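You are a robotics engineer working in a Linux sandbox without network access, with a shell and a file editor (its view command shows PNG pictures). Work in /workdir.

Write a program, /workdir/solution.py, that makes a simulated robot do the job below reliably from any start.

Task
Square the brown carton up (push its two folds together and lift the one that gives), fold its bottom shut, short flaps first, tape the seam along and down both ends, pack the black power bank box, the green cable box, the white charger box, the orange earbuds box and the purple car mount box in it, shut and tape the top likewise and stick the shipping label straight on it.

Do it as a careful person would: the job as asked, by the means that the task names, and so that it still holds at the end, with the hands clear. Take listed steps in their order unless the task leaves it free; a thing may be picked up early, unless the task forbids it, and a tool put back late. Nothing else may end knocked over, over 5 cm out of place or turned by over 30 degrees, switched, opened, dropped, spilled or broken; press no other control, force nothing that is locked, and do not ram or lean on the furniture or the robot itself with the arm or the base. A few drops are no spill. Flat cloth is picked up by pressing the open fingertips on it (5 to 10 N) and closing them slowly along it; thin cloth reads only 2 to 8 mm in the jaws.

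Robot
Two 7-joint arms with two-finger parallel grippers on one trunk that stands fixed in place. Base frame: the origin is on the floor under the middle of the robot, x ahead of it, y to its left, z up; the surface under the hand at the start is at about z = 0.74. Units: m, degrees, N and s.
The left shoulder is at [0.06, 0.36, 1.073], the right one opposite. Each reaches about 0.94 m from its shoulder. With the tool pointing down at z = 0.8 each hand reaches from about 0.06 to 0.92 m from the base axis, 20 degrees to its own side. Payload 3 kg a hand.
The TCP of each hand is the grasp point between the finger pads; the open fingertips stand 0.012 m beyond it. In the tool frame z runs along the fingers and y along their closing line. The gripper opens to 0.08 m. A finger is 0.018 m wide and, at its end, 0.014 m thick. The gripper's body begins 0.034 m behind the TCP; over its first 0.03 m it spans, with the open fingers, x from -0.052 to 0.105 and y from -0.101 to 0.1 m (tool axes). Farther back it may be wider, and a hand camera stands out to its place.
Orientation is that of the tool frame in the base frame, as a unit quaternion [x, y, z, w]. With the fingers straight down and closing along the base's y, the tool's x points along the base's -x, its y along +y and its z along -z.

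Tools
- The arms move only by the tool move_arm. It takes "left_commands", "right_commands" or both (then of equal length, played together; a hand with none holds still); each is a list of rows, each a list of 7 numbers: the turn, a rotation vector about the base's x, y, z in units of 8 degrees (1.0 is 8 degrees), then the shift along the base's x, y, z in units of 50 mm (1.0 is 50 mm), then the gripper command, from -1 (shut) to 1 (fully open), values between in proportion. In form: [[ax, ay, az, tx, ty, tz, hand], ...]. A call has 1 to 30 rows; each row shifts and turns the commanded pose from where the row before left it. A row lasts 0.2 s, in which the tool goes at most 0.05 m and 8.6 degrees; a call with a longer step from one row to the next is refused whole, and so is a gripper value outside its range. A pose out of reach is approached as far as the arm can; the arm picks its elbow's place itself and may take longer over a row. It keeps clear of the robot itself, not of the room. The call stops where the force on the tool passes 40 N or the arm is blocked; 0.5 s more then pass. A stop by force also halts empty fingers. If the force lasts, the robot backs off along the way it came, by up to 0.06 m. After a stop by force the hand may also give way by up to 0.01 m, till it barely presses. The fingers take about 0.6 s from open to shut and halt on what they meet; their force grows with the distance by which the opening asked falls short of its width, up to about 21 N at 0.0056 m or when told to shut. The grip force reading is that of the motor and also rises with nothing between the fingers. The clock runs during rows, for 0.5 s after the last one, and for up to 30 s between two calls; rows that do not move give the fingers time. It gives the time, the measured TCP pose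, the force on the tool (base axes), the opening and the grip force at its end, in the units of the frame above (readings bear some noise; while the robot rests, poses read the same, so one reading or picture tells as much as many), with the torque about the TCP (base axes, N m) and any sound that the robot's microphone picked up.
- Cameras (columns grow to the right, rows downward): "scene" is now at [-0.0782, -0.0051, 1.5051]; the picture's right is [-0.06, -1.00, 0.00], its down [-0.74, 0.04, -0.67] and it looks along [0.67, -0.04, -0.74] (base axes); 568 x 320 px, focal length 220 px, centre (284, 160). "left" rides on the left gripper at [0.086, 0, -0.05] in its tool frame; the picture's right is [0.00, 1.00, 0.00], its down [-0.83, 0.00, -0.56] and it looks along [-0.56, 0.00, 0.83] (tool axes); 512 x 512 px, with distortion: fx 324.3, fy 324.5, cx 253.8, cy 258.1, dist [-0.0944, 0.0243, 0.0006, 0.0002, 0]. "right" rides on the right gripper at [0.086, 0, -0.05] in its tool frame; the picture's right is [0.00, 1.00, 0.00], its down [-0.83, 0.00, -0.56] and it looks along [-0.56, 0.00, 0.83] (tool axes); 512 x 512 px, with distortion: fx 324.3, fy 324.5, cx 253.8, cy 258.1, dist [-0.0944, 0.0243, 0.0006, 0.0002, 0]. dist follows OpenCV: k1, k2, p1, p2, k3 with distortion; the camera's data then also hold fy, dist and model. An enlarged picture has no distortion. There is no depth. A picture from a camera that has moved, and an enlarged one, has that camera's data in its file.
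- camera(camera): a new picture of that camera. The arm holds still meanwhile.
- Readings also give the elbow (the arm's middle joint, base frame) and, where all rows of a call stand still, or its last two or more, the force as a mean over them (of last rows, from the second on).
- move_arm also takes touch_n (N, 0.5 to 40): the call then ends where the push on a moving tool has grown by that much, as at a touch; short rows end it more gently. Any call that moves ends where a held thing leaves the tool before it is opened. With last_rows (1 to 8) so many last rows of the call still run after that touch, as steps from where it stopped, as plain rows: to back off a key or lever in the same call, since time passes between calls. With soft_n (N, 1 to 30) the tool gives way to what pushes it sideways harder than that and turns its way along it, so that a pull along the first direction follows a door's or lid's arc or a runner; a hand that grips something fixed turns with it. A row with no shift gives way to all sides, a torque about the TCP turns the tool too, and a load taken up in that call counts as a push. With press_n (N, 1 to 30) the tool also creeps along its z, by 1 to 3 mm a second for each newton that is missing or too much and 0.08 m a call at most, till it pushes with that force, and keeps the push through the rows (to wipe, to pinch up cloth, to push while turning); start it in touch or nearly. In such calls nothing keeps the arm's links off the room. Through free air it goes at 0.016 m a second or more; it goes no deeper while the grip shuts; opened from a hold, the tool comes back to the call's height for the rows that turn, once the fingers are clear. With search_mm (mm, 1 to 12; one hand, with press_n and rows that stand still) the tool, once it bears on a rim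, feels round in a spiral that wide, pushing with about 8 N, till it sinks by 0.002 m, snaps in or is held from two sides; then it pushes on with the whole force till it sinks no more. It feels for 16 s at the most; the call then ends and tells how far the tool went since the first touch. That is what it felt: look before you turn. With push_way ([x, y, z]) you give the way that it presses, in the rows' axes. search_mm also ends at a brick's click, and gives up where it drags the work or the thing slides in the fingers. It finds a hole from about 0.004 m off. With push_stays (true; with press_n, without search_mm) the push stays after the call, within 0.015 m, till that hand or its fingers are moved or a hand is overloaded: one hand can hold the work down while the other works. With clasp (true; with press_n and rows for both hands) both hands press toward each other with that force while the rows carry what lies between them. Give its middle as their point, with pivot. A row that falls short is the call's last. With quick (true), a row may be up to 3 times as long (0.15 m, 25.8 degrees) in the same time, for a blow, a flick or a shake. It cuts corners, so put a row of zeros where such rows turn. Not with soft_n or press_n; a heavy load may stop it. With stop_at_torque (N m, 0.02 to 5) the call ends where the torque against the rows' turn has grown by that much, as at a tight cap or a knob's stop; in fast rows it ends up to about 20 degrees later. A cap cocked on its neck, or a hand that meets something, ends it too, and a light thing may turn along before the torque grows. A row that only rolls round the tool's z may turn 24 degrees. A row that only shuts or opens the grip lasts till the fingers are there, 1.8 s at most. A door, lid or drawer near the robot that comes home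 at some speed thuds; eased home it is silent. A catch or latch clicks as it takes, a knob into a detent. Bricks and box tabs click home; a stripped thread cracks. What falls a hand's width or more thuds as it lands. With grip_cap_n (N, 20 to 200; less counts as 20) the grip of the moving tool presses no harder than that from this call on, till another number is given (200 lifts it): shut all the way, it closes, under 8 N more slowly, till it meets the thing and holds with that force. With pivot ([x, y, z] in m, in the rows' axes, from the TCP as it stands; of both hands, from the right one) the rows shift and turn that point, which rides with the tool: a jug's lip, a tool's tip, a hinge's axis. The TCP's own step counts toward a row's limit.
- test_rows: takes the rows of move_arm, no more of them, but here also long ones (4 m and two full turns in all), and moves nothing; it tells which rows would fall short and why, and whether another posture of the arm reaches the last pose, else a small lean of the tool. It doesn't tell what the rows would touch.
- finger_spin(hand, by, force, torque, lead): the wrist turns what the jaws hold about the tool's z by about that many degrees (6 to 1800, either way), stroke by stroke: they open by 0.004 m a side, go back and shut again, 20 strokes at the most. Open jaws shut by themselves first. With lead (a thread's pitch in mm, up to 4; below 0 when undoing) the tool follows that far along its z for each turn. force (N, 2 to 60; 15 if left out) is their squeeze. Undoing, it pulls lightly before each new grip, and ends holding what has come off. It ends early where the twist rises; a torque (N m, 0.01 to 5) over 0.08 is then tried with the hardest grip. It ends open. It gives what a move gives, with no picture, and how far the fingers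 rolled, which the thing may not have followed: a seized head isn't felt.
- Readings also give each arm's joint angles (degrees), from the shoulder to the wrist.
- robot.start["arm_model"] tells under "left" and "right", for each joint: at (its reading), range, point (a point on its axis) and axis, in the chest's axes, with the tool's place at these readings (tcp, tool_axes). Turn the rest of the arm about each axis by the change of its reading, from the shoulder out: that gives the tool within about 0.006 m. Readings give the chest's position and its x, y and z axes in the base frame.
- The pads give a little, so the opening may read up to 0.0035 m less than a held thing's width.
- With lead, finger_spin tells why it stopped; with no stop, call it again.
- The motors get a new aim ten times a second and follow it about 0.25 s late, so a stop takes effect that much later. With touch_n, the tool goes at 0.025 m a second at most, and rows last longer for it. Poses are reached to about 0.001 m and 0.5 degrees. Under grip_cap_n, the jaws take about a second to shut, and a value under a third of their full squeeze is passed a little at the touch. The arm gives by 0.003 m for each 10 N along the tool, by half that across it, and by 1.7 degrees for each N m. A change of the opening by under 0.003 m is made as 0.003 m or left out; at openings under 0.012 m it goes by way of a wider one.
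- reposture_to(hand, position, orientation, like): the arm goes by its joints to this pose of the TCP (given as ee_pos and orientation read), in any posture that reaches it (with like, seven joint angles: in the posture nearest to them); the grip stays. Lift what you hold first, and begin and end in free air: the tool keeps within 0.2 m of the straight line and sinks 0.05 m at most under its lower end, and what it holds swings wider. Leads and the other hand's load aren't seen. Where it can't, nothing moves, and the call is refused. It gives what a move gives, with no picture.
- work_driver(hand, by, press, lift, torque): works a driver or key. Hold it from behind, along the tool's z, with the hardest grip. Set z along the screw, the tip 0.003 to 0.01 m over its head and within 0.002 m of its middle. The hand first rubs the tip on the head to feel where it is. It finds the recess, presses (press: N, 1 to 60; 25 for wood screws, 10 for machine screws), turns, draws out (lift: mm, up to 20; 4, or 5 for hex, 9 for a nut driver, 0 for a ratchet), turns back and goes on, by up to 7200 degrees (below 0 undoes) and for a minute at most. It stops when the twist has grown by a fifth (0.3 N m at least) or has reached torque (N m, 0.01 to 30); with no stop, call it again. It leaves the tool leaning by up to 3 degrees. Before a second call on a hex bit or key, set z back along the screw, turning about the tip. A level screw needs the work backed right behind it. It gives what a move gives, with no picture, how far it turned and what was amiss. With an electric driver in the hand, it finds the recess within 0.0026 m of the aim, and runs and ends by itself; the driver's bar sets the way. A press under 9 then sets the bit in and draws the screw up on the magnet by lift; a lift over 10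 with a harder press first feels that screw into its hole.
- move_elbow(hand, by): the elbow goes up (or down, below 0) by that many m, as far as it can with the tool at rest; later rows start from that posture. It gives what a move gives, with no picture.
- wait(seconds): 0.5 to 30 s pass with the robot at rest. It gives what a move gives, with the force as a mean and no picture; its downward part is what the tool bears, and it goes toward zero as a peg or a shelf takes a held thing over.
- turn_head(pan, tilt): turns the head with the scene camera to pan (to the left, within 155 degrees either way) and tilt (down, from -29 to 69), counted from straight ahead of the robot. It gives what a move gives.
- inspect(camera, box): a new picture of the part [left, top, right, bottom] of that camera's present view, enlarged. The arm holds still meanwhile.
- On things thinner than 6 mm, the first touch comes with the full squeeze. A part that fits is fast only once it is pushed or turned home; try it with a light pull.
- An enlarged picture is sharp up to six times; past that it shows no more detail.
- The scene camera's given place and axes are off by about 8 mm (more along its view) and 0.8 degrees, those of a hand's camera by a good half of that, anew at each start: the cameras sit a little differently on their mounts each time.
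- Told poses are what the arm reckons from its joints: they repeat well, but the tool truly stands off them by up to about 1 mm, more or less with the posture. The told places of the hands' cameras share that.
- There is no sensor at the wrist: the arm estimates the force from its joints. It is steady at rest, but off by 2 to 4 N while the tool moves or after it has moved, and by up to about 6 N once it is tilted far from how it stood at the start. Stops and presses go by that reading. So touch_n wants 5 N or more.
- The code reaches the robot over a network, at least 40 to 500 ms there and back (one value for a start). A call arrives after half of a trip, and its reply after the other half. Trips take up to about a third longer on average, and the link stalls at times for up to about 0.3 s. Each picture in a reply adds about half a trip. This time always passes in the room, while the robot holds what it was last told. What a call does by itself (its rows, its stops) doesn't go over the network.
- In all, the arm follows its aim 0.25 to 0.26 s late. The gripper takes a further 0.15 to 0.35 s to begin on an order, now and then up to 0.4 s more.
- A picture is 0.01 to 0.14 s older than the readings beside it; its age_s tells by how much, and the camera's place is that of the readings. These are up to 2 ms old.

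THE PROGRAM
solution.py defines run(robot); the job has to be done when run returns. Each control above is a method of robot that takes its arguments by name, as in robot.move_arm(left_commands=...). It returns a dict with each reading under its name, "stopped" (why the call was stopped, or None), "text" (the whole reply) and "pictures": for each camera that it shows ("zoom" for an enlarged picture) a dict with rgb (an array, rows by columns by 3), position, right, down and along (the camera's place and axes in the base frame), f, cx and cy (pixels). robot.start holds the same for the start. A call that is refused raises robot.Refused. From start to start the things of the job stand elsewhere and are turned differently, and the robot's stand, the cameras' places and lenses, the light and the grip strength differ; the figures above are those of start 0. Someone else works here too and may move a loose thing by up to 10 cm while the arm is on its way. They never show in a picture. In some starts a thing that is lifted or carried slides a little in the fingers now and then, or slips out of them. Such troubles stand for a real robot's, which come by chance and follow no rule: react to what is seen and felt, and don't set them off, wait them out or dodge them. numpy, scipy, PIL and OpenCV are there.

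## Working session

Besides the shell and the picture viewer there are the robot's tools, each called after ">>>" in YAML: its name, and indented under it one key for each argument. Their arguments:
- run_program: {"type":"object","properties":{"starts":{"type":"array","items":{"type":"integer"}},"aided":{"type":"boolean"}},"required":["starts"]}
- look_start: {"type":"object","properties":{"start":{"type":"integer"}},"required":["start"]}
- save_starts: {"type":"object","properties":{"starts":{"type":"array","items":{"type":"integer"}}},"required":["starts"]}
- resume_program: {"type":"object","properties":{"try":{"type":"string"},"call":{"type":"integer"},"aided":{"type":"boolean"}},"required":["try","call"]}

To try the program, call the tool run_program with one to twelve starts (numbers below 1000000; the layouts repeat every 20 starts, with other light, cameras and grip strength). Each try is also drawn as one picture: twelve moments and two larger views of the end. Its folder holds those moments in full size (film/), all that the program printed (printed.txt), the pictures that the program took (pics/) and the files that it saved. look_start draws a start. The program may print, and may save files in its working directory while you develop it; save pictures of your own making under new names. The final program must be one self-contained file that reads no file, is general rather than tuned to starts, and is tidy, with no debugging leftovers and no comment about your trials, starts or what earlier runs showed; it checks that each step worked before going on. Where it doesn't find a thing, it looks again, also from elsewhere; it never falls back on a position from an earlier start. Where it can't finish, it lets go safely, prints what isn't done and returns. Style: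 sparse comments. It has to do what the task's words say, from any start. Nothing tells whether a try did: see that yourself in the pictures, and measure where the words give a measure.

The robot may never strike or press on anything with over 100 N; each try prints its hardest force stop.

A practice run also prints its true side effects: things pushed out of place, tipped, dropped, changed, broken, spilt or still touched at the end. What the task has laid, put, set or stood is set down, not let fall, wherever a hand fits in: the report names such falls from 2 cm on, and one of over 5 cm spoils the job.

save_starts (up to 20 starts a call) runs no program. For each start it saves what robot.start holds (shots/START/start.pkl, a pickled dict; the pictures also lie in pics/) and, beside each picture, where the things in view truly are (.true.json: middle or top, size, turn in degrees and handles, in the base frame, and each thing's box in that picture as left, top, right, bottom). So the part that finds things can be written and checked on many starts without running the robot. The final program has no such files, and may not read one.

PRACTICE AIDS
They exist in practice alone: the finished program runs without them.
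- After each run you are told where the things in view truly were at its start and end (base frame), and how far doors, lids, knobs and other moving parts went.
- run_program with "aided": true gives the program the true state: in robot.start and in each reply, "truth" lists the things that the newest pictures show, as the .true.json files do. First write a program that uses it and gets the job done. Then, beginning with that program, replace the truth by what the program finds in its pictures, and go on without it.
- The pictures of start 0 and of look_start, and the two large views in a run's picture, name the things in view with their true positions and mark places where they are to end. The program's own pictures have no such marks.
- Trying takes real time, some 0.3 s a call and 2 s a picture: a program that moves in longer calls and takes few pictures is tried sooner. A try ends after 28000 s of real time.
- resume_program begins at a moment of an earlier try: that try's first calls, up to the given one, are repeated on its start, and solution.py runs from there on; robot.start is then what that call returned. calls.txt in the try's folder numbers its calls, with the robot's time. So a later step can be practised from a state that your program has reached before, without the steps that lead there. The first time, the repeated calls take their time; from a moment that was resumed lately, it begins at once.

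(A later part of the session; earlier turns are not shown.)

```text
truly, parts that move: brown carton back wall turns from 90 (shut) to 0 (open) degrees: 178 at the start, 178 to 178 on the way, 178 at the end; brown carton back top flap turns from 90 (shut) to 0 (open) degrees: 0 at the start, 0 to 0 on the way, 0 at the end; brown carton back bottom flap turns from 90 (shut) to 0 (open) degrees: 0 at the start, 0 to 0 on the way, 0 at the end; brown carton front top flap turns from 90 (shut) to 0 (open) degrees: 0 at the start, 0 to 0 on the way, 0 at the end; brown carton left bottom flap turns from 90 (shut) to 0 (open) degrees: 0 at the start, 0 to 0 on the way, 0 at the end; brown carton left wall turns from 90 (shut) to 0 (open) degrees: 2 at the start, 2 to 2 on the way, 2 at the end; brown carton left top flap turns from 90 (shut) to 0 (open) degrees: 0 at the start, 0 to 0 on the way, 0 at the end; brown carton right top flap turns from 90 (shut) to 0 (open) degrees: -0 at the start, -0 to -0 on the way, 0 at the end
edge 0.33 side 0.0
FAILED 2 open_blank Stuck('stopped in row 6 (left hand): the force on the tool passed its limit at 40 N (the readings are from after the stop); the commanded pose is now the measured one') []

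start 31: the program ran to its end; ended at 271 s after 155 calls; force stops 1, the hardest at 40 N; side effects: tape gun is still touched; order label feed is still touched; picture: runs/090_start31/film.png
truly, at the start (base frame, m): brown carton middle [0.605, 0.09, 0.742], turned -90.0 degrees; black power bank box middle [0.535, 0.3, 0.762], turned -92.0 degrees; brown carton inside top [0.56, 0.09, 0.818], turned -90.0 degrees; green cable box middle [0.62, 0.41, 0.76], turned -92.0 degrees; white charger box middle [0.653, 0.3, 0.765], turned -90.0 degrees; orange earbuds box middle [0.735, 0.41, 0.763], turned -90.0 degrees; purple car mount box middle [0.75, 0.3, 0.765], turned -88.0 degrees; shipping label middle [0.624, -0.445, 0.815], turned -90.0 degrees; brown carton back bottom flap middle [0.516, -0.06, 0.751], turned to 0.0 degrees (shut 90.0, open 0.0); brown carton front bottom flap middle [0.516, 0.09, 0.742], turned to 0.0 degrees (shut 90.0, open 0.0); picking mat middle [0.635, 0.355, 0.744], turned -90.0 degrees; brown carton back wall middle [0.605, -0.06, 0.751], turned to 178.0 degrees (shut 90.0, open 0.0); brown carton left bottom flap middle [0.52, 0.125, 0.748], turned to 0.0 degrees (shut 90.0, open 0.0); brown carton left wall middle [0.605, 0.125, 0.748], turned to 2.0 degrees (shut 90.0, open 0.0); brown carton back top flap middle [0.694, -0.06, 0.751], turned to 0.0 degrees (shut 90.0, open 0.0); brown carton front top flap middle [0.694, 0.09, 0.742], turned to 0.0 degrees (shut 90.0, open 0.0)
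truly, at the end (base frame, m): brown carton middle [0.618, 0.151, 0.866], turned -177.0 degrees; black power bank box middle [0.535, 0.3, 0.762], turned -92.0 degrees; brown carton inside top [0.622, 0.074, 0.911], turned -177.0 degrees; green cable box middle [0.62, 0.41, 0.76], turned -92.0 degrees; white charger box middle [0.653, 0.3, 0.765], turned -90.0 degrees; orange earbuds box middle [0.735, 0.41, 0.763], turned -90.0 degrees; purple car mount box middle [0.75, 0.3, 0.765], turned -88.0 degrees; shipping label middle [0.624, -0.445, 0.815], turned -90.0 degrees; red tape gun middle [0.631, -0.264, 0.771], turned 10.0 degrees; label feeder middle [0.65, -0.445, 0.777], turned -90.0 degrees; brown carton front bottom flap middle [0.62, 0.113, 0.917], turned to 90.2 degrees (shut 90.0, open 0.0); brown carton right bottom flap middle [0.546, 0.069, 0.913], turned to 89.8 degrees (shut 90.0, open 0.0); brown carton back bottom flap middle [0.619, 0.035, 0.917], turned to 90.1 degrees (shut 90.0, open 0.0); brown carton left wall middle [0.731, 0.08, 0.866], turned to 88.0 degrees (shut 90.0, open 0.0); brown carton right wall middle [0.508, 0.068, 0.866], turned to 88.0 degrees (shut 90.0, open 0.0); brown carton front top flap middle [0.618, 0.151, 0.778], turned to -0.0 degrees (shut 90.0, open 0.0)
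truly, parts that move: brown carton back bottom flap turns from 90 (shut) to 0 (open) degrees: 0 at the start, 0 to 90.3 on the way, 90.1 at the end; brown carton front bottom flap turns from 90 (shut) to 0 (open) degrees: 0 at the start, 0 to 90.3 on the way, 90.2 at the end; brown carton back wall turns from 90 (shut) to 0 (open) degrees: 178 at the start, 45 to 178 on the way, 92.1 at the end; brown carton left bottom flap turns from 90 (shut) to 0 (open) degrees: 0 at the start, 0 to 109.9 on the way, 89.8 at the end; brown carton left wall turns from 90 (shut) to 0 (open) degrees: 2 at the start, 2 to 135 on the way, 88 at the end; brown carton back top flap turns from 90 (shut) to 0 (open) degrees: 0 at the start, -3.1 to 0.2 on the way, -2.4 at the end; brown carton front top flap turns from 90 (shut) to 0 (open) degrees: 0 at the start, -0.1 to 1.1 on the way, -0 at the end; brown carton left top flap turns from 90 (shut) to 0 (open) degrees: 0 at the start, 0 to 0 on the way, 0 at the end
edge 0.43000000000000005 side 0.05
FAILED 11 return_gun Stuck('stopped in row 10 (right hand): the force on the tool passed its limit at 40 N (the readings are from after the stop); the commanded pose is now the measured one') []

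start 32: the program ran to its end; ended at 807 s after 443 calls; force stops 0; side effects: none; picture: runs/090_start32/film.png
truly, at the start (base frame, m): brown carton middle [0.467, 0.088, 0.742], turned -93.0 degrees; black power bank box middle [0.444, 0.297, 0.762], turned -92.0 degrees; brown carton inside top [0.423, 0.09, 0.818], turned -93.0 degrees; green cable box middle [0.529, 0.408, 0.76], turned -92.0 degrees; white charger box middle [0.562, 0.298, 0.765], turned -90.0 degrees; orange earbuds box middle [0.644, 0.409, 0.763], turned -90.0 degrees; purple car mount box middle [0.659, 0.299, 0.765], turned -88.0 degrees; shipping label middle [0.569, -0.451, 0.815], turned -86.0 degrees; brown carton back top flap middle [0.549, -0.066, 0.751], turned to 0.0 degrees (shut 90.0, open 0.0); brown carton back wall middle [0.461, -0.062, 0.751], turned to 178.0 degrees (shut 90.0, open 0.0); brown carton front top flap middle [0.556, 0.084, 0.742], turned to 0.0 degrees (shut 90.0, open 0.0); brown carton back bottom flap middle [0.372, -0.058, 0.751], turned to 0.0 degrees (shut 90.0, open 0.0); brown carton left top flap middle [0.554, 0.119, 0.748], turned to 0.0 degrees (shut 90.0, open 0.0); brown carton left wall middle [0.469, 0.123, 0.748], turned to 2.0 degrees (shut 90.0, open 0.0); brown carton front bottom flap middle [0.379, 0.092, 0.742], turned to 0.0 degrees (shut 90.0, open 0.0); red tape gun middle [0.523, -0.262, 0.769], turned 8.0 degrees
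truly, at the end (base frame, m): brown carton middle [0.606, 0.143, 0.792], turned -1.0 degrees; shipping label middle [0.6, 0.039, 0.845], turned -91.0 degrees; brown carton right top flap middle [0.68, 0.064, 0.839], turned to 89.8 degrees (shut 90.0, open 0.0); brown carton front top flap middle [0.606, 0.105, 0.843], turned to 90.1 degrees (shut 90.0, open 0.0); brown carton right wall middle [0.718, 0.063, 0.792], turned to 88.8 degrees (shut 90.0, open 0.0); brown carton back top flap middle [0.607, 0.027, 0.843], turned to 90.1 degrees (shut 90.0, open 0.0); brown carton left top flap middle [0.533, 0.068, 0.839], turned to 89.8 degrees (shut 90.0, open 0.0); leaflet middle [0.84, 0.015, 0.873], turned -90.0 degrees; brown carton back wall middle [0.606, -0.011, 0.792], turned to 91.2 degrees (shut 90.0, open 0.0); brown carton left wall middle [0.494, 0.068, 0.792], turned to 88.8 degrees (shut 90.0, open 0.0); picking mat middle [0.544, 0.353, 0.744], turned -90.0 degrees; blue polishing cloth middle [0.809, 0.524, 0.758], its own corners [[0.749, 0.597, 0.749], [0.787, 0.515, 0.741], [0.796, 0.469, 0.744], [0.862, 0.604, 0.741]], 26% lying open; label feeder middle [0.595, -0.45, 0.777], turned -86.0 degrees; red tape gun middle [0.527, -0.244, 0.769], turned 8.0 degrees
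truly, parts that move: brown carton back top flap turns from 90 (shut) to 0 (open) degrees: 0 at the start, -67.8 to 90.3 on the way, 90.1 at the end; brown carton back wall turns from 90 (shut) to 0 (open) degrees: 178 at the start, 45 to 178 on the way, 91.2 at the end; brown carton front top flap turns from 90 (shut) to 0 (open) degrees: 0 at the start, -68.4 to 90.3 on the way, 90.1 at the end; brown carton back bottom flap turns from 90 (shut) to 0 (open) degrees: 0 at the start, 0 to 90.3 on the way, 90 at the end; brown carton left top flap turns from 90 (shut) to 0 (open) degrees: 0 at the start, -1.5 to 134.6 on the way, 89.8 at the end; brown carton left wall turns from 90 (shut) to 0 (open) degrees: 2 at the start, 2 to 135 on the way, 88.8 at the end; brown carton front bottom flap turns from 90 (shut) to 0 (open) degrees: 0 at the start, 0 to 90.3 on the way, 90 at the end; brown carton right top flap turns from 90 (shut) to 0 (open) degrees: -0 at the start, -0 to 109.6 on the way, 89.8 at the end
edge 0.33 side 0.05
   label [-0.004 -0.026  0.002] -0.1 0
DONE []
inspect was refused (516 is not a number from 0 to 512)

start 43: the program ran to its end; ended at 532 s after 317 calls; force stops 0; side effects: order carton back top is still touched; order carton front top is still touched; picture: runs/090_start43/film.png
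truly, at the start (base frame, m): brown carton middle [0.609, -0.03, 0.742], turned -91.0 degrees; black power bank box middle [0.485, 0.193, 0.762], turned -90.0 degrees; brown carton inside top [0.565, -0.03, 0.818], turned -91.0 degrees; green cable box middle [0.566, 0.306, 0.76], turned -90.0 degrees; white charger box middle [0.603, 0.197, 0.765], turned -88.0 degrees; orange earbuds box middle [0.681, 0.31, 0.763], turned -88.0 degrees; purple car mount box middle [0.7, 0.2, 0.765], turned -86.0 degrees; shipping label middle [0.598, -0.551, 0.815], turned -96.0 degrees; picking mat middle [0.583, 0.251, 0.744], turned -88.0 degrees; red tape gun middle [0.596, -0.371, 0.769], turned 13.0 degrees; brown carton back wall middle [0.607, -0.18, 0.751], turned to 178.0 degrees (shut 90.0, open 0.0); brown carton back top flap middle [0.696, -0.181, 0.751], turned to 0.0 degrees (shut 90.0, open 0.0); brown carton back bottom flap middle [0.519, -0.179, 0.751], turned to 0.0 degrees (shut 90.0, open 0.0); brown carton left wall middle [0.61, 0.005, 0.748], turned to 2.0 degrees (shut 90.0, open 0.0); brown carton left bottom flap middle [0.525, 0.006, 0.748], turned to 0.0 degrees (shut 90.0, open 0.0); brown carton left top flap middle [0.695, 0.004, 0.748], turned to 0.0 degrees (shut 90.0, open 0.0)
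truly, at the end (base frame, m): brown carton middle [0.511, 0.002, 0.792], turned -14.0 degrees; orange earbuds box middle [0.568, -0.072, 0.79], turned -14.0 degrees; purple car mount box middle [0.496, -0.056, 0.794], turned -14.0 degrees; shipping label middle [0.598, -0.551, 0.815], turned -96.0 degrees; brown carton left top flap middle [0.423, -0.055, 0.839], turned to 89.6 degrees (shut 90.0, open 0.0); brown carton left wall middle [0.386, -0.046, 0.792], turned to 88.7 degrees (shut 90.0, open 0.0); brown carton back top flap middle [0.487, -0.111, 0.844], turned to 88.4 degrees (shut 90.0, open 0.0); brown carton front top flap middle [0.502, -0.035, 0.844], turned to 88.6 degrees (shut 90.0, open 0.0); red tape gun middle [0.563, -0.401, 0.769], turned 19.0 degrees; brown carton back wall middle [0.477, -0.148, 0.792], turned to 91.3 degrees (shut 90.0, open 0.0); brown carton right top flap middle [0.566, -0.091, 0.839], turned to 89.6 degrees (shut 90.0, open 0.0); brown carton right wall middle [0.603, -0.1, 0.792], turned to 88.7 degrees (shut 90.0, open 0.0); label feeder middle [0.624, -0.553, 0.777], turned -96.0 degrees; picking mat middle [0.583, 0.251, 0.744], turned -88.0 degrees
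truly, parts that move: brown carton back wall turns from 90 (shut) to 0 (open) degrees: 178 at the start, 45 to 178 on the way, 91.3 at the end; brown carton back top flap turns from 90 (shut) to 0 (open) degrees: 0 at the start, -68.7 to 90.3 on the way, 88.4 at the end; brown carton back bottom flap turns from 90 (shut) to 0 (open) degrees: 0 at the start, 0 to 90.3 on the way, 90 at the end; brown carton left wall turns from 90 (shut) to 0 (open) degrees: 2 at the start, 2 to 135 on the way, 88.7 at the end; brown carton left bottom flap turns from 90 (shut) to 0 (open) degrees: 0 at the start, 0 to 111.7 on the way, 89.7 at the end; brown carton left top flap turns from 90 (shut) to 0 (open) degrees: 0 at the start, -1.5 to 130.3 on the way, 89.6 at the end; brown carton right wall turns from 90 (shut) to 0 (open) degrees: 2 at the start, 2 to 135 on the way, 88.7 at the end; brown carton right bottom flap turns from 90 (shut) to 0 (open) degrees: -0 at the start, -0 to 125.3 on the way, 89.7 at the end
edge 0.38 side -0.05
FAILED 22 take_gun Stuck('stopped in row 10 (right hand): the held thing left the tool; the commanded pose is now the measured one') []

start 44: the program ran to its end; ended at 551 s after 319 calls; force stops 0; side effects: order carton back top is still touched; order carton front top is still touched; picture: runs/090_start44/film.png
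truly, at the start (base frame, m): brown carton middle [0.655, 0.14, 0.742], turned -90.0 degrees; black power bank box middle [0.585, 0.35, 0.762], turned -92.0 degrees; brown carton inside top [0.61, 0.14, 0.818], turned -90.0 degrees; green cable box middle [0.67, 0.46, 0.76], turned -92.0 degrees; white charger box middle [0.703, 0.35, 0.765], turned -90.0 degrees; orange earbuds box middle [0.785, 0.46, 0.763], turned -90.0 degrees; purple car mount box middle [0.8, 0.35, 0.765], turned -88.0 degrees; shipping label middle [0.674, -0.395, 0.815], turned -90.0 degrees; brown carton back wall middle [0.655, -0.01, 0.751], turned to 178.0 degrees (shut 90.0, open 0.0); brown carton back top flap middle [0.744, -0.01, 0.751], turned to 0.0 degrees (shut 90.0, open 0.0); brown carton back bottom flap middle [0.566, -0.01, 0.751], turned to 0.0 degrees (shut 90.0, open 0.0); red tape gun middle [0.68, -0.235, 0.769], turned 10.0 degrees; brown carton front top flap middle [0.744, 0.14, 0.742], turned to 0.0 degrees (shut 90.0, open 0.0); brown carton left wall middle [0.655, 0.175, 0.748], turned to 2.0 degrees (shut 90.0, open 0.0); brown carton front bottom flap middle [0.566, 0.14, 0.742], turned to 0.0 degrees (shut 90.0, open 0.0); brown carton left top flap middle [0.74, 0.175, 0.748], turned to 0.0 degrees (shut 90.0, open 0.0)
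truly, at the end (base frame, m): brown carton middle [0.601, 0.095, 0.792], turned -14.0 degrees; orange earbuds box middle [0.659, 0.024, 0.79], turned -13.0 degrees; shipping label middle [0.674, -0.395, 0.815], turned -90.0 degrees; brown carton left top flap middle [0.513, 0.038, 0.839], turned to 89.6 degrees (shut 90.0, open 0.0); brown carton left wall middle [0.476, 0.046, 0.792], turned to 88.4 degrees (shut 90.0, open 0.0); brown carton front top flap middle [0.592, 0.058, 0.844], turned to 88.3 degrees (shut 90.0, open 0.0); brown carton back top flap middle [0.578, -0.018, 0.844], turned to 88.1 degrees (shut 90.0, open 0.0); brown carton back wall middle [0.569, -0.055, 0.792], turned to 91.6 degrees (shut 90.0, open 0.0); brown carton front bottom flap middle [0.592, 0.058, 0.742], turned to 90.0 degrees (shut 90.0, open 0.0); brown carton right top flap middle [0.656, 0.001, 0.839], turned to 89.6 degrees (shut 90.0, open 0.0); brown carton right wall middle [0.693, -0.007, 0.792], turned to 88.4 degrees (shut 90.0, open 0.0); red tape gun middle [0.743, -0.014, 0.769], turned -103.0 degrees; label feeder middle [0.7, -0.395, 0.777], turned -90.0 degrees; picking mat middle [0.685, 0.405, 0.744], turned -90.0 degrees
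truly, parts that move: brown carton back wall turns from 90 (shut) to 0 (open) degrees: 178 at the start, 45 to 178 on the way, 91.6 at the end; brown carton back top flap turns from 90 (shut) to 0 (open) degrees: 0 at the start, -67.4 to 90.3 on the way, 88.1 at the end; brown carton back bottom flap turns from 90 (shut) to 0 (open) degrees: 0 at the start, 0 to 90.3 on the way, 90 at the end; brown carton front top flap turns from 90 (shut) to 0 (open) degrees: 0 at the start, -67.6 to 90.3 on the way, 88.3 at the end; brown carton left wall turns from 90 (shut) to 0 (open) degrees: 2 at the start, 2 to 135 on the way, 88.4 at the end; brown carton front bottom flap turns from 90 (shut) to 0 (open) degrees: 0 at the start, 0 to 90.3 on the way, 90 at the end; brown carton left top flap turns from 90 (shut) to 0 (open) degrees: 0 at the start, -1.5 to 116.8 on the way, 89.6 at the end; brown carton left bottom flap turns from 90 (shut) to 0 (open) degrees: 0 at the start, 0 to 110.7 on the way, 89.7 at the end
edge 0.48000000000000004 side 0.1
FAILED 22 take_gun Stuck('stopped in row 18 (right hand): the held thing left the tool; the commanded pose is now the measured one') ['#319 heard thud']

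start 55: the program ran to its end; ended at 502 s after 226 calls; force stops 0; side effects: none; picture: runs/090_start55/film.png
truly, at the start (base frame, m): brown carton middle [0.595, 0.192, 0.742], turned -89.0 degrees; black power bank box middle [0.535, 0.4, 0.762], turned -92.0 degrees; brown carton inside top [0.55, 0.191, 0.818], turned -89.0 degrees; green cable box middle [0.62, 0.51, 0.76], turned -92.0 degrees; white charger box middle [0.653, 0.4, 0.765], turned -90.0 degrees; orange earbuds box middle [0.735, 0.51, 0.763], turned -90.0 degrees; purple car mount box middle [0.75, 0.4, 0.765], turned -88.0 degrees; shipping label middle [0.624, -0.345, 0.815], turned -90.0 degrees; brown carton back wall middle [0.597, 0.042, 0.751], turned to 178.0 degrees (shut 90.0, open 0.0); brown carton back top flap middle [0.686, 0.043, 0.751], turned to 0.0 degrees (shut 90.0, open 0.0); brown carton back bottom flap middle [0.509, 0.04, 0.751], turned to 0.0 degrees (shut 90.0, open 0.0); red tape gun middle [0.633, -0.176, 0.769], turned 8.0 degrees; brown carton front top flap middle [0.684, 0.193, 0.742], turned to 0.0 degrees (shut 90.0, open 0.0); brown carton left wall middle [0.594, 0.227, 0.748], turned to 2.0 degrees (shut 90.0, open 0.0); brown carton left top flap middle [0.679, 0.228, 0.748], turned to 0.0 degrees (shut 90.0, open 0.0); brown carton front bottom flap middle [0.506, 0.19, 0.742], turned to 0.0 degrees (shut 90.0, open 0.0)
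truly, at the end (base frame, m): brown carton middle [0.547, 0.142, 0.792], turned -11.0 degrees; black power bank box middle [0.605, 0.076, 0.761], turned 170.0 degrees; green cable box middle [0.506, 0.088, 0.759], turned -12.0 degrees; white charger box middle [0.653, 0.4, 0.765], turned -90.0 degrees; purple car mount box middle [0.75, 0.4, 0.765], turned -88.0 degrees; shipping label middle [0.624, -0.345, 0.815], turned -90.0 degrees; brown carton front bottom flap middle [0.539, 0.105, 0.742], turned to 90.0 degrees (shut 90.0, open 0.0); brown carton back bottom flap middle [0.53, 0.028, 0.742], turned to 90.0 degrees (shut 90.0, open 0.0); brown carton right bottom flap middle [0.607, 0.051, 0.745], turned to 89.7 degrees (shut 90.0, open 0.0); brown carton back wall middle [0.523, -0.01, 0.792], turned to 92.5 degrees (shut 90.0, open 0.0); brown carton right wall middle [0.645, 0.045, 0.792], turned to 87.5 degrees (shut 90.0, open 0.0); brown carton left bottom flap middle [0.463, 0.082, 0.745], turned to 89.7 degrees (shut 90.0, open 0.0); brown carton front top flap middle [0.551, 0.164, 0.874], turned to -34.6 degrees (shut 90.0, open 0.0); brown carton left wall middle [0.425, 0.088, 0.792], turned to 87.5 degrees (shut 90.0, open 0.0); brown carton right top flap middle [0.645, 0.045, 0.877], turned to 0.0 degrees (shut 90.0, open 0.0); brown carton back top flap middle [0.519, -0.031, 0.875], turned to -34.2 degrees (shut 90.0, open 0.0)
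truly, parts that move: brown carton back wall turns from 90 (shut) to 0 (open) degrees: 178 at the start, 45 to 178 on the way, 92.5 at the end; brown carton back top flap turns from 90 (shut) to 0 (open) degrees: 0 at the start, -67.7 to 6.5 on the way, -34.2 at the end; brown carton back bottom flap turns from 90 (shut) to 0 (open) degrees: 0 at the start, 0 to 90.3 on the way, 90 at the end; brown carton front top flap turns from 90 (shut) to 0 (open) degrees: 0 at the start, -68.1 to 7.4 on the way, -34.6 at the end; brown carton left wall turns from 90 (shut) to 0 (open) degrees: 2 at the start, 2 to 135 on the way, 87.5 at the end; brown carton left top flap turns from 90 (shut) to 0 (open) degrees: 0 at the start, -1.5 to 0.3 on the way, -1.5 at the end; brown carton front bottom flap turns from 90 (shut) to 0 (open) degrees: 0 at the start, 0 to 90.3 on the way, 90 at the end; brown carton left bottom flap turns from 90 (shut) to 0 (open) degrees: 0 at the start, 0 to 112 on the way, 89.7 at the end
edge 0.43000000000000005 side 0.15000000000000002
FAILED 15 <lambda> Stuck('stopped in row 6 (left hand): the arm was blocked (forearm on something outside); the commanded pose is now the measured one') []

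start 57: the program ran to its end; ended at 736 s after 440 calls; force stops 0; side effects: none; picture: runs/090_start57/film.png
truly, at the start (base frame, m): brown carton middle [0.401, 0.025, 0.742], turned -65.0 degrees; black power bank box middle [0.397, 0.256, 0.762], turned -94.0 degrees; brown carton inside top [0.361, 0.006, 0.818], turned -65.0 degrees; green cable box middle [0.485, 0.363, 0.76], turned -94.0 degrees; white charger box middle [0.515, 0.252, 0.765], turned -92.0 degrees; orange earbuds box middle [0.6, 0.359, 0.763], turned -92.0 degrees; purple car mount box middle [0.611, 0.249, 0.765], turned -90.0 degrees; shipping label middle [0.479, -0.507, 0.815], turned -83.0 degrees; brown carton back wall middle [0.465, -0.11, 0.751], turned to 178.0 degrees (shut 90.0, open 0.0); brown carton back top flap middle [0.545, -0.072, 0.751], turned to 0.0 degrees (shut 90.0, open 0.0); picking mat middle [0.498, 0.308, 0.744], turned -92.0 degrees; brown carton back bottom flap middle [0.385, -0.148, 0.751], turned to 0.0 degrees (shut 90.0, open 0.0); brown carton front top flap middle [0.481, 0.063, 0.742], turned to 0.0 degrees (shut 90.0, open 0.0); brown carton left wall middle [0.386, 0.057, 0.748], turned to 2.0 degrees (shut 90.0, open 0.0); brown carton left top flap middle [0.463, 0.093, 0.748], turned to 0.0 degrees (shut 90.0, open 0.0); brown carton front bottom flap middle [0.321, -0.013, 0.742], turned to 0.0 degrees (shut 90.0, open 0.0)
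truly, at the end (base frame, m): brown carton middle [0.556, 0.143, 0.792], turned -2.0 degrees; shipping label middle [0.548, 0.044, 0.845], turned -92.0 degrees; brown carton front top flap middle [0.555, 0.105, 0.843], turned to 90.1 degrees (shut 90.0, open 0.0); brown carton right top flap middle [0.628, 0.064, 0.839], turned to 89.8 degrees (shut 90.0, open 0.0); brown carton right wall middle [0.667, 0.063, 0.792], turned to 89.6 degrees (shut 90.0, open 0.0); brown carton back top flap middle [0.554, 0.028, 0.843], turned to 90.1 degrees (shut 90.0, open 0.0); brown carton left top flap middle [0.481, 0.069, 0.839], turned to 89.8 degrees (shut 90.0, open 0.0); brown carton back wall middle [0.553, -0.01, 0.792], turned to 90.4 degrees (shut 90.0, open 0.0); brown carton back bottom flap middle [0.554, 0.028, 0.742], turned to 90.0 degrees (shut 90.0, open 0.0); picking mat middle [0.498, 0.308, 0.744], turned -92.0 degrees; brown carton left wall middle [0.443, 0.069, 0.792], turned to 89.6 degrees (shut 90.0, open 0.0); leaflet middle [0.791, -0.035, 0.873], turned -90.0 degrees; blue polishing cloth middle [0.758, 0.474, 0.758], its own corners [[0.699, 0.547, 0.749], [0.737, 0.465, 0.741], [0.746, 0.419, 0.744], [0.812, 0.554, 0.741]], 26% lying open; label feeder middle [0.505, -0.504, 0.777], turned -83.0 degrees; red tape gun middle [0.504, -0.287, 0.769], turned 12.0 degrees
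truly, parts that move: brown carton back wall turns from 90 (shut) to 0 (open) degrees: 178 at the start, 45 to 178 on the way, 90.4 at the end; brown carton back top flap turns from 90 (shut) to 0 (open) degrees: 0 at the start, -68.9 to 90.3 on the way, 90.1 at the end; brown carton back bottom flap turns from 90 (shut) to 0 (open) degrees: 0 at the start, 0 to 90.3 on the way, 90 at the end; brown carton front top flap turns from 90 (shut) to 0 (open) degrees: 0 at the start, -69.1 to 90.3 on the way, 90.1 at the end; brown carton left wall turns from 90 (shut) to 0 (open) degrees: 2 at the start, 2 to 135 on the way, 89.6 at the end; brown carton left top flap turns from 90 (shut) to 0 (open) degrees: 0 at the start, 0 to 130.5 on the way, 89.8 at the end; brown carton front bottom flap turns from 90 (shut) to 0 (open) degrees: 0 at the start, 0 to 90.3 on the way, 90 at the end; brown carton right wall turns from 90 (shut) to 0 (open) degrees: 2 at the start, 2 to 135 on the way, 89.6 at the end
edge 0.28 side 0.0
   label [-0.004 -0.024  0.002] -0.1 0
DONE []
inspect was refused (517 is not a number from 0 to 512)
```

```bash
cd /workdir; ls; ls dev runs | head -150
```

```text
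dev
old
pics
runs
shots
solution.py
start0
tmp
dev:
__pycache__
aided.py
base0.py
core.py
job.py
job_old.py
lg
mont.py
p1_core.py
p2_vision.py
p3_job.py
vis0.py

runs:
002_start1
003_start0
004_start0
005_start0
006_start17
007_start0
008_start0
009_start0
010_start0
011_start0
012_start0
013_start0
014_start0
015_start0
016_start0
017_start0
018_start0
019_start0
020_start0
021_start0
022_start0
023_start0
024_start0
025_start0
026_start0
027_start0
028_start0
029_start0
030_start0
031_start0
032_start0
033_start0
034_start0
035_start0
036_start0
037_start0
038_start0
039_start0
040_start0
041_start0
042_start0
043_start0
044_start0
045_start0
046_start0
047_start0
048_start0
049_start0
050_start0
051_start0
052_start0
053_start0
054_start0
055_start0
056_start0
057_start0
058_start15
058_start17
058_start18
058_start3
059_start17
060_start17
061_start17
062_start15
062_start17
062_start18
063_start17
064_start17
065_start17
066_start17
067_start17
068_start17
069_start17
070_start17
071_start17
072_start17
073_start17
074_start17
075_start17
076_start17
077_start17
078_start17
079_start17
080_start17
081_start17
082_start17
083_start17
084_start17
085_start17
086_start28
086_start37
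086_start46
086_start58
087_start20
087_start23
087_start24
087_start29
087_start35
087_start38
088_start23
088_start29
088_start35
088_start38
089_start29
090_start21
090_start22
090_start25
090_start26
090_start27
090_start30
090_start31
090_start32
090_start43
090_start44
090_start55
090_start57
```

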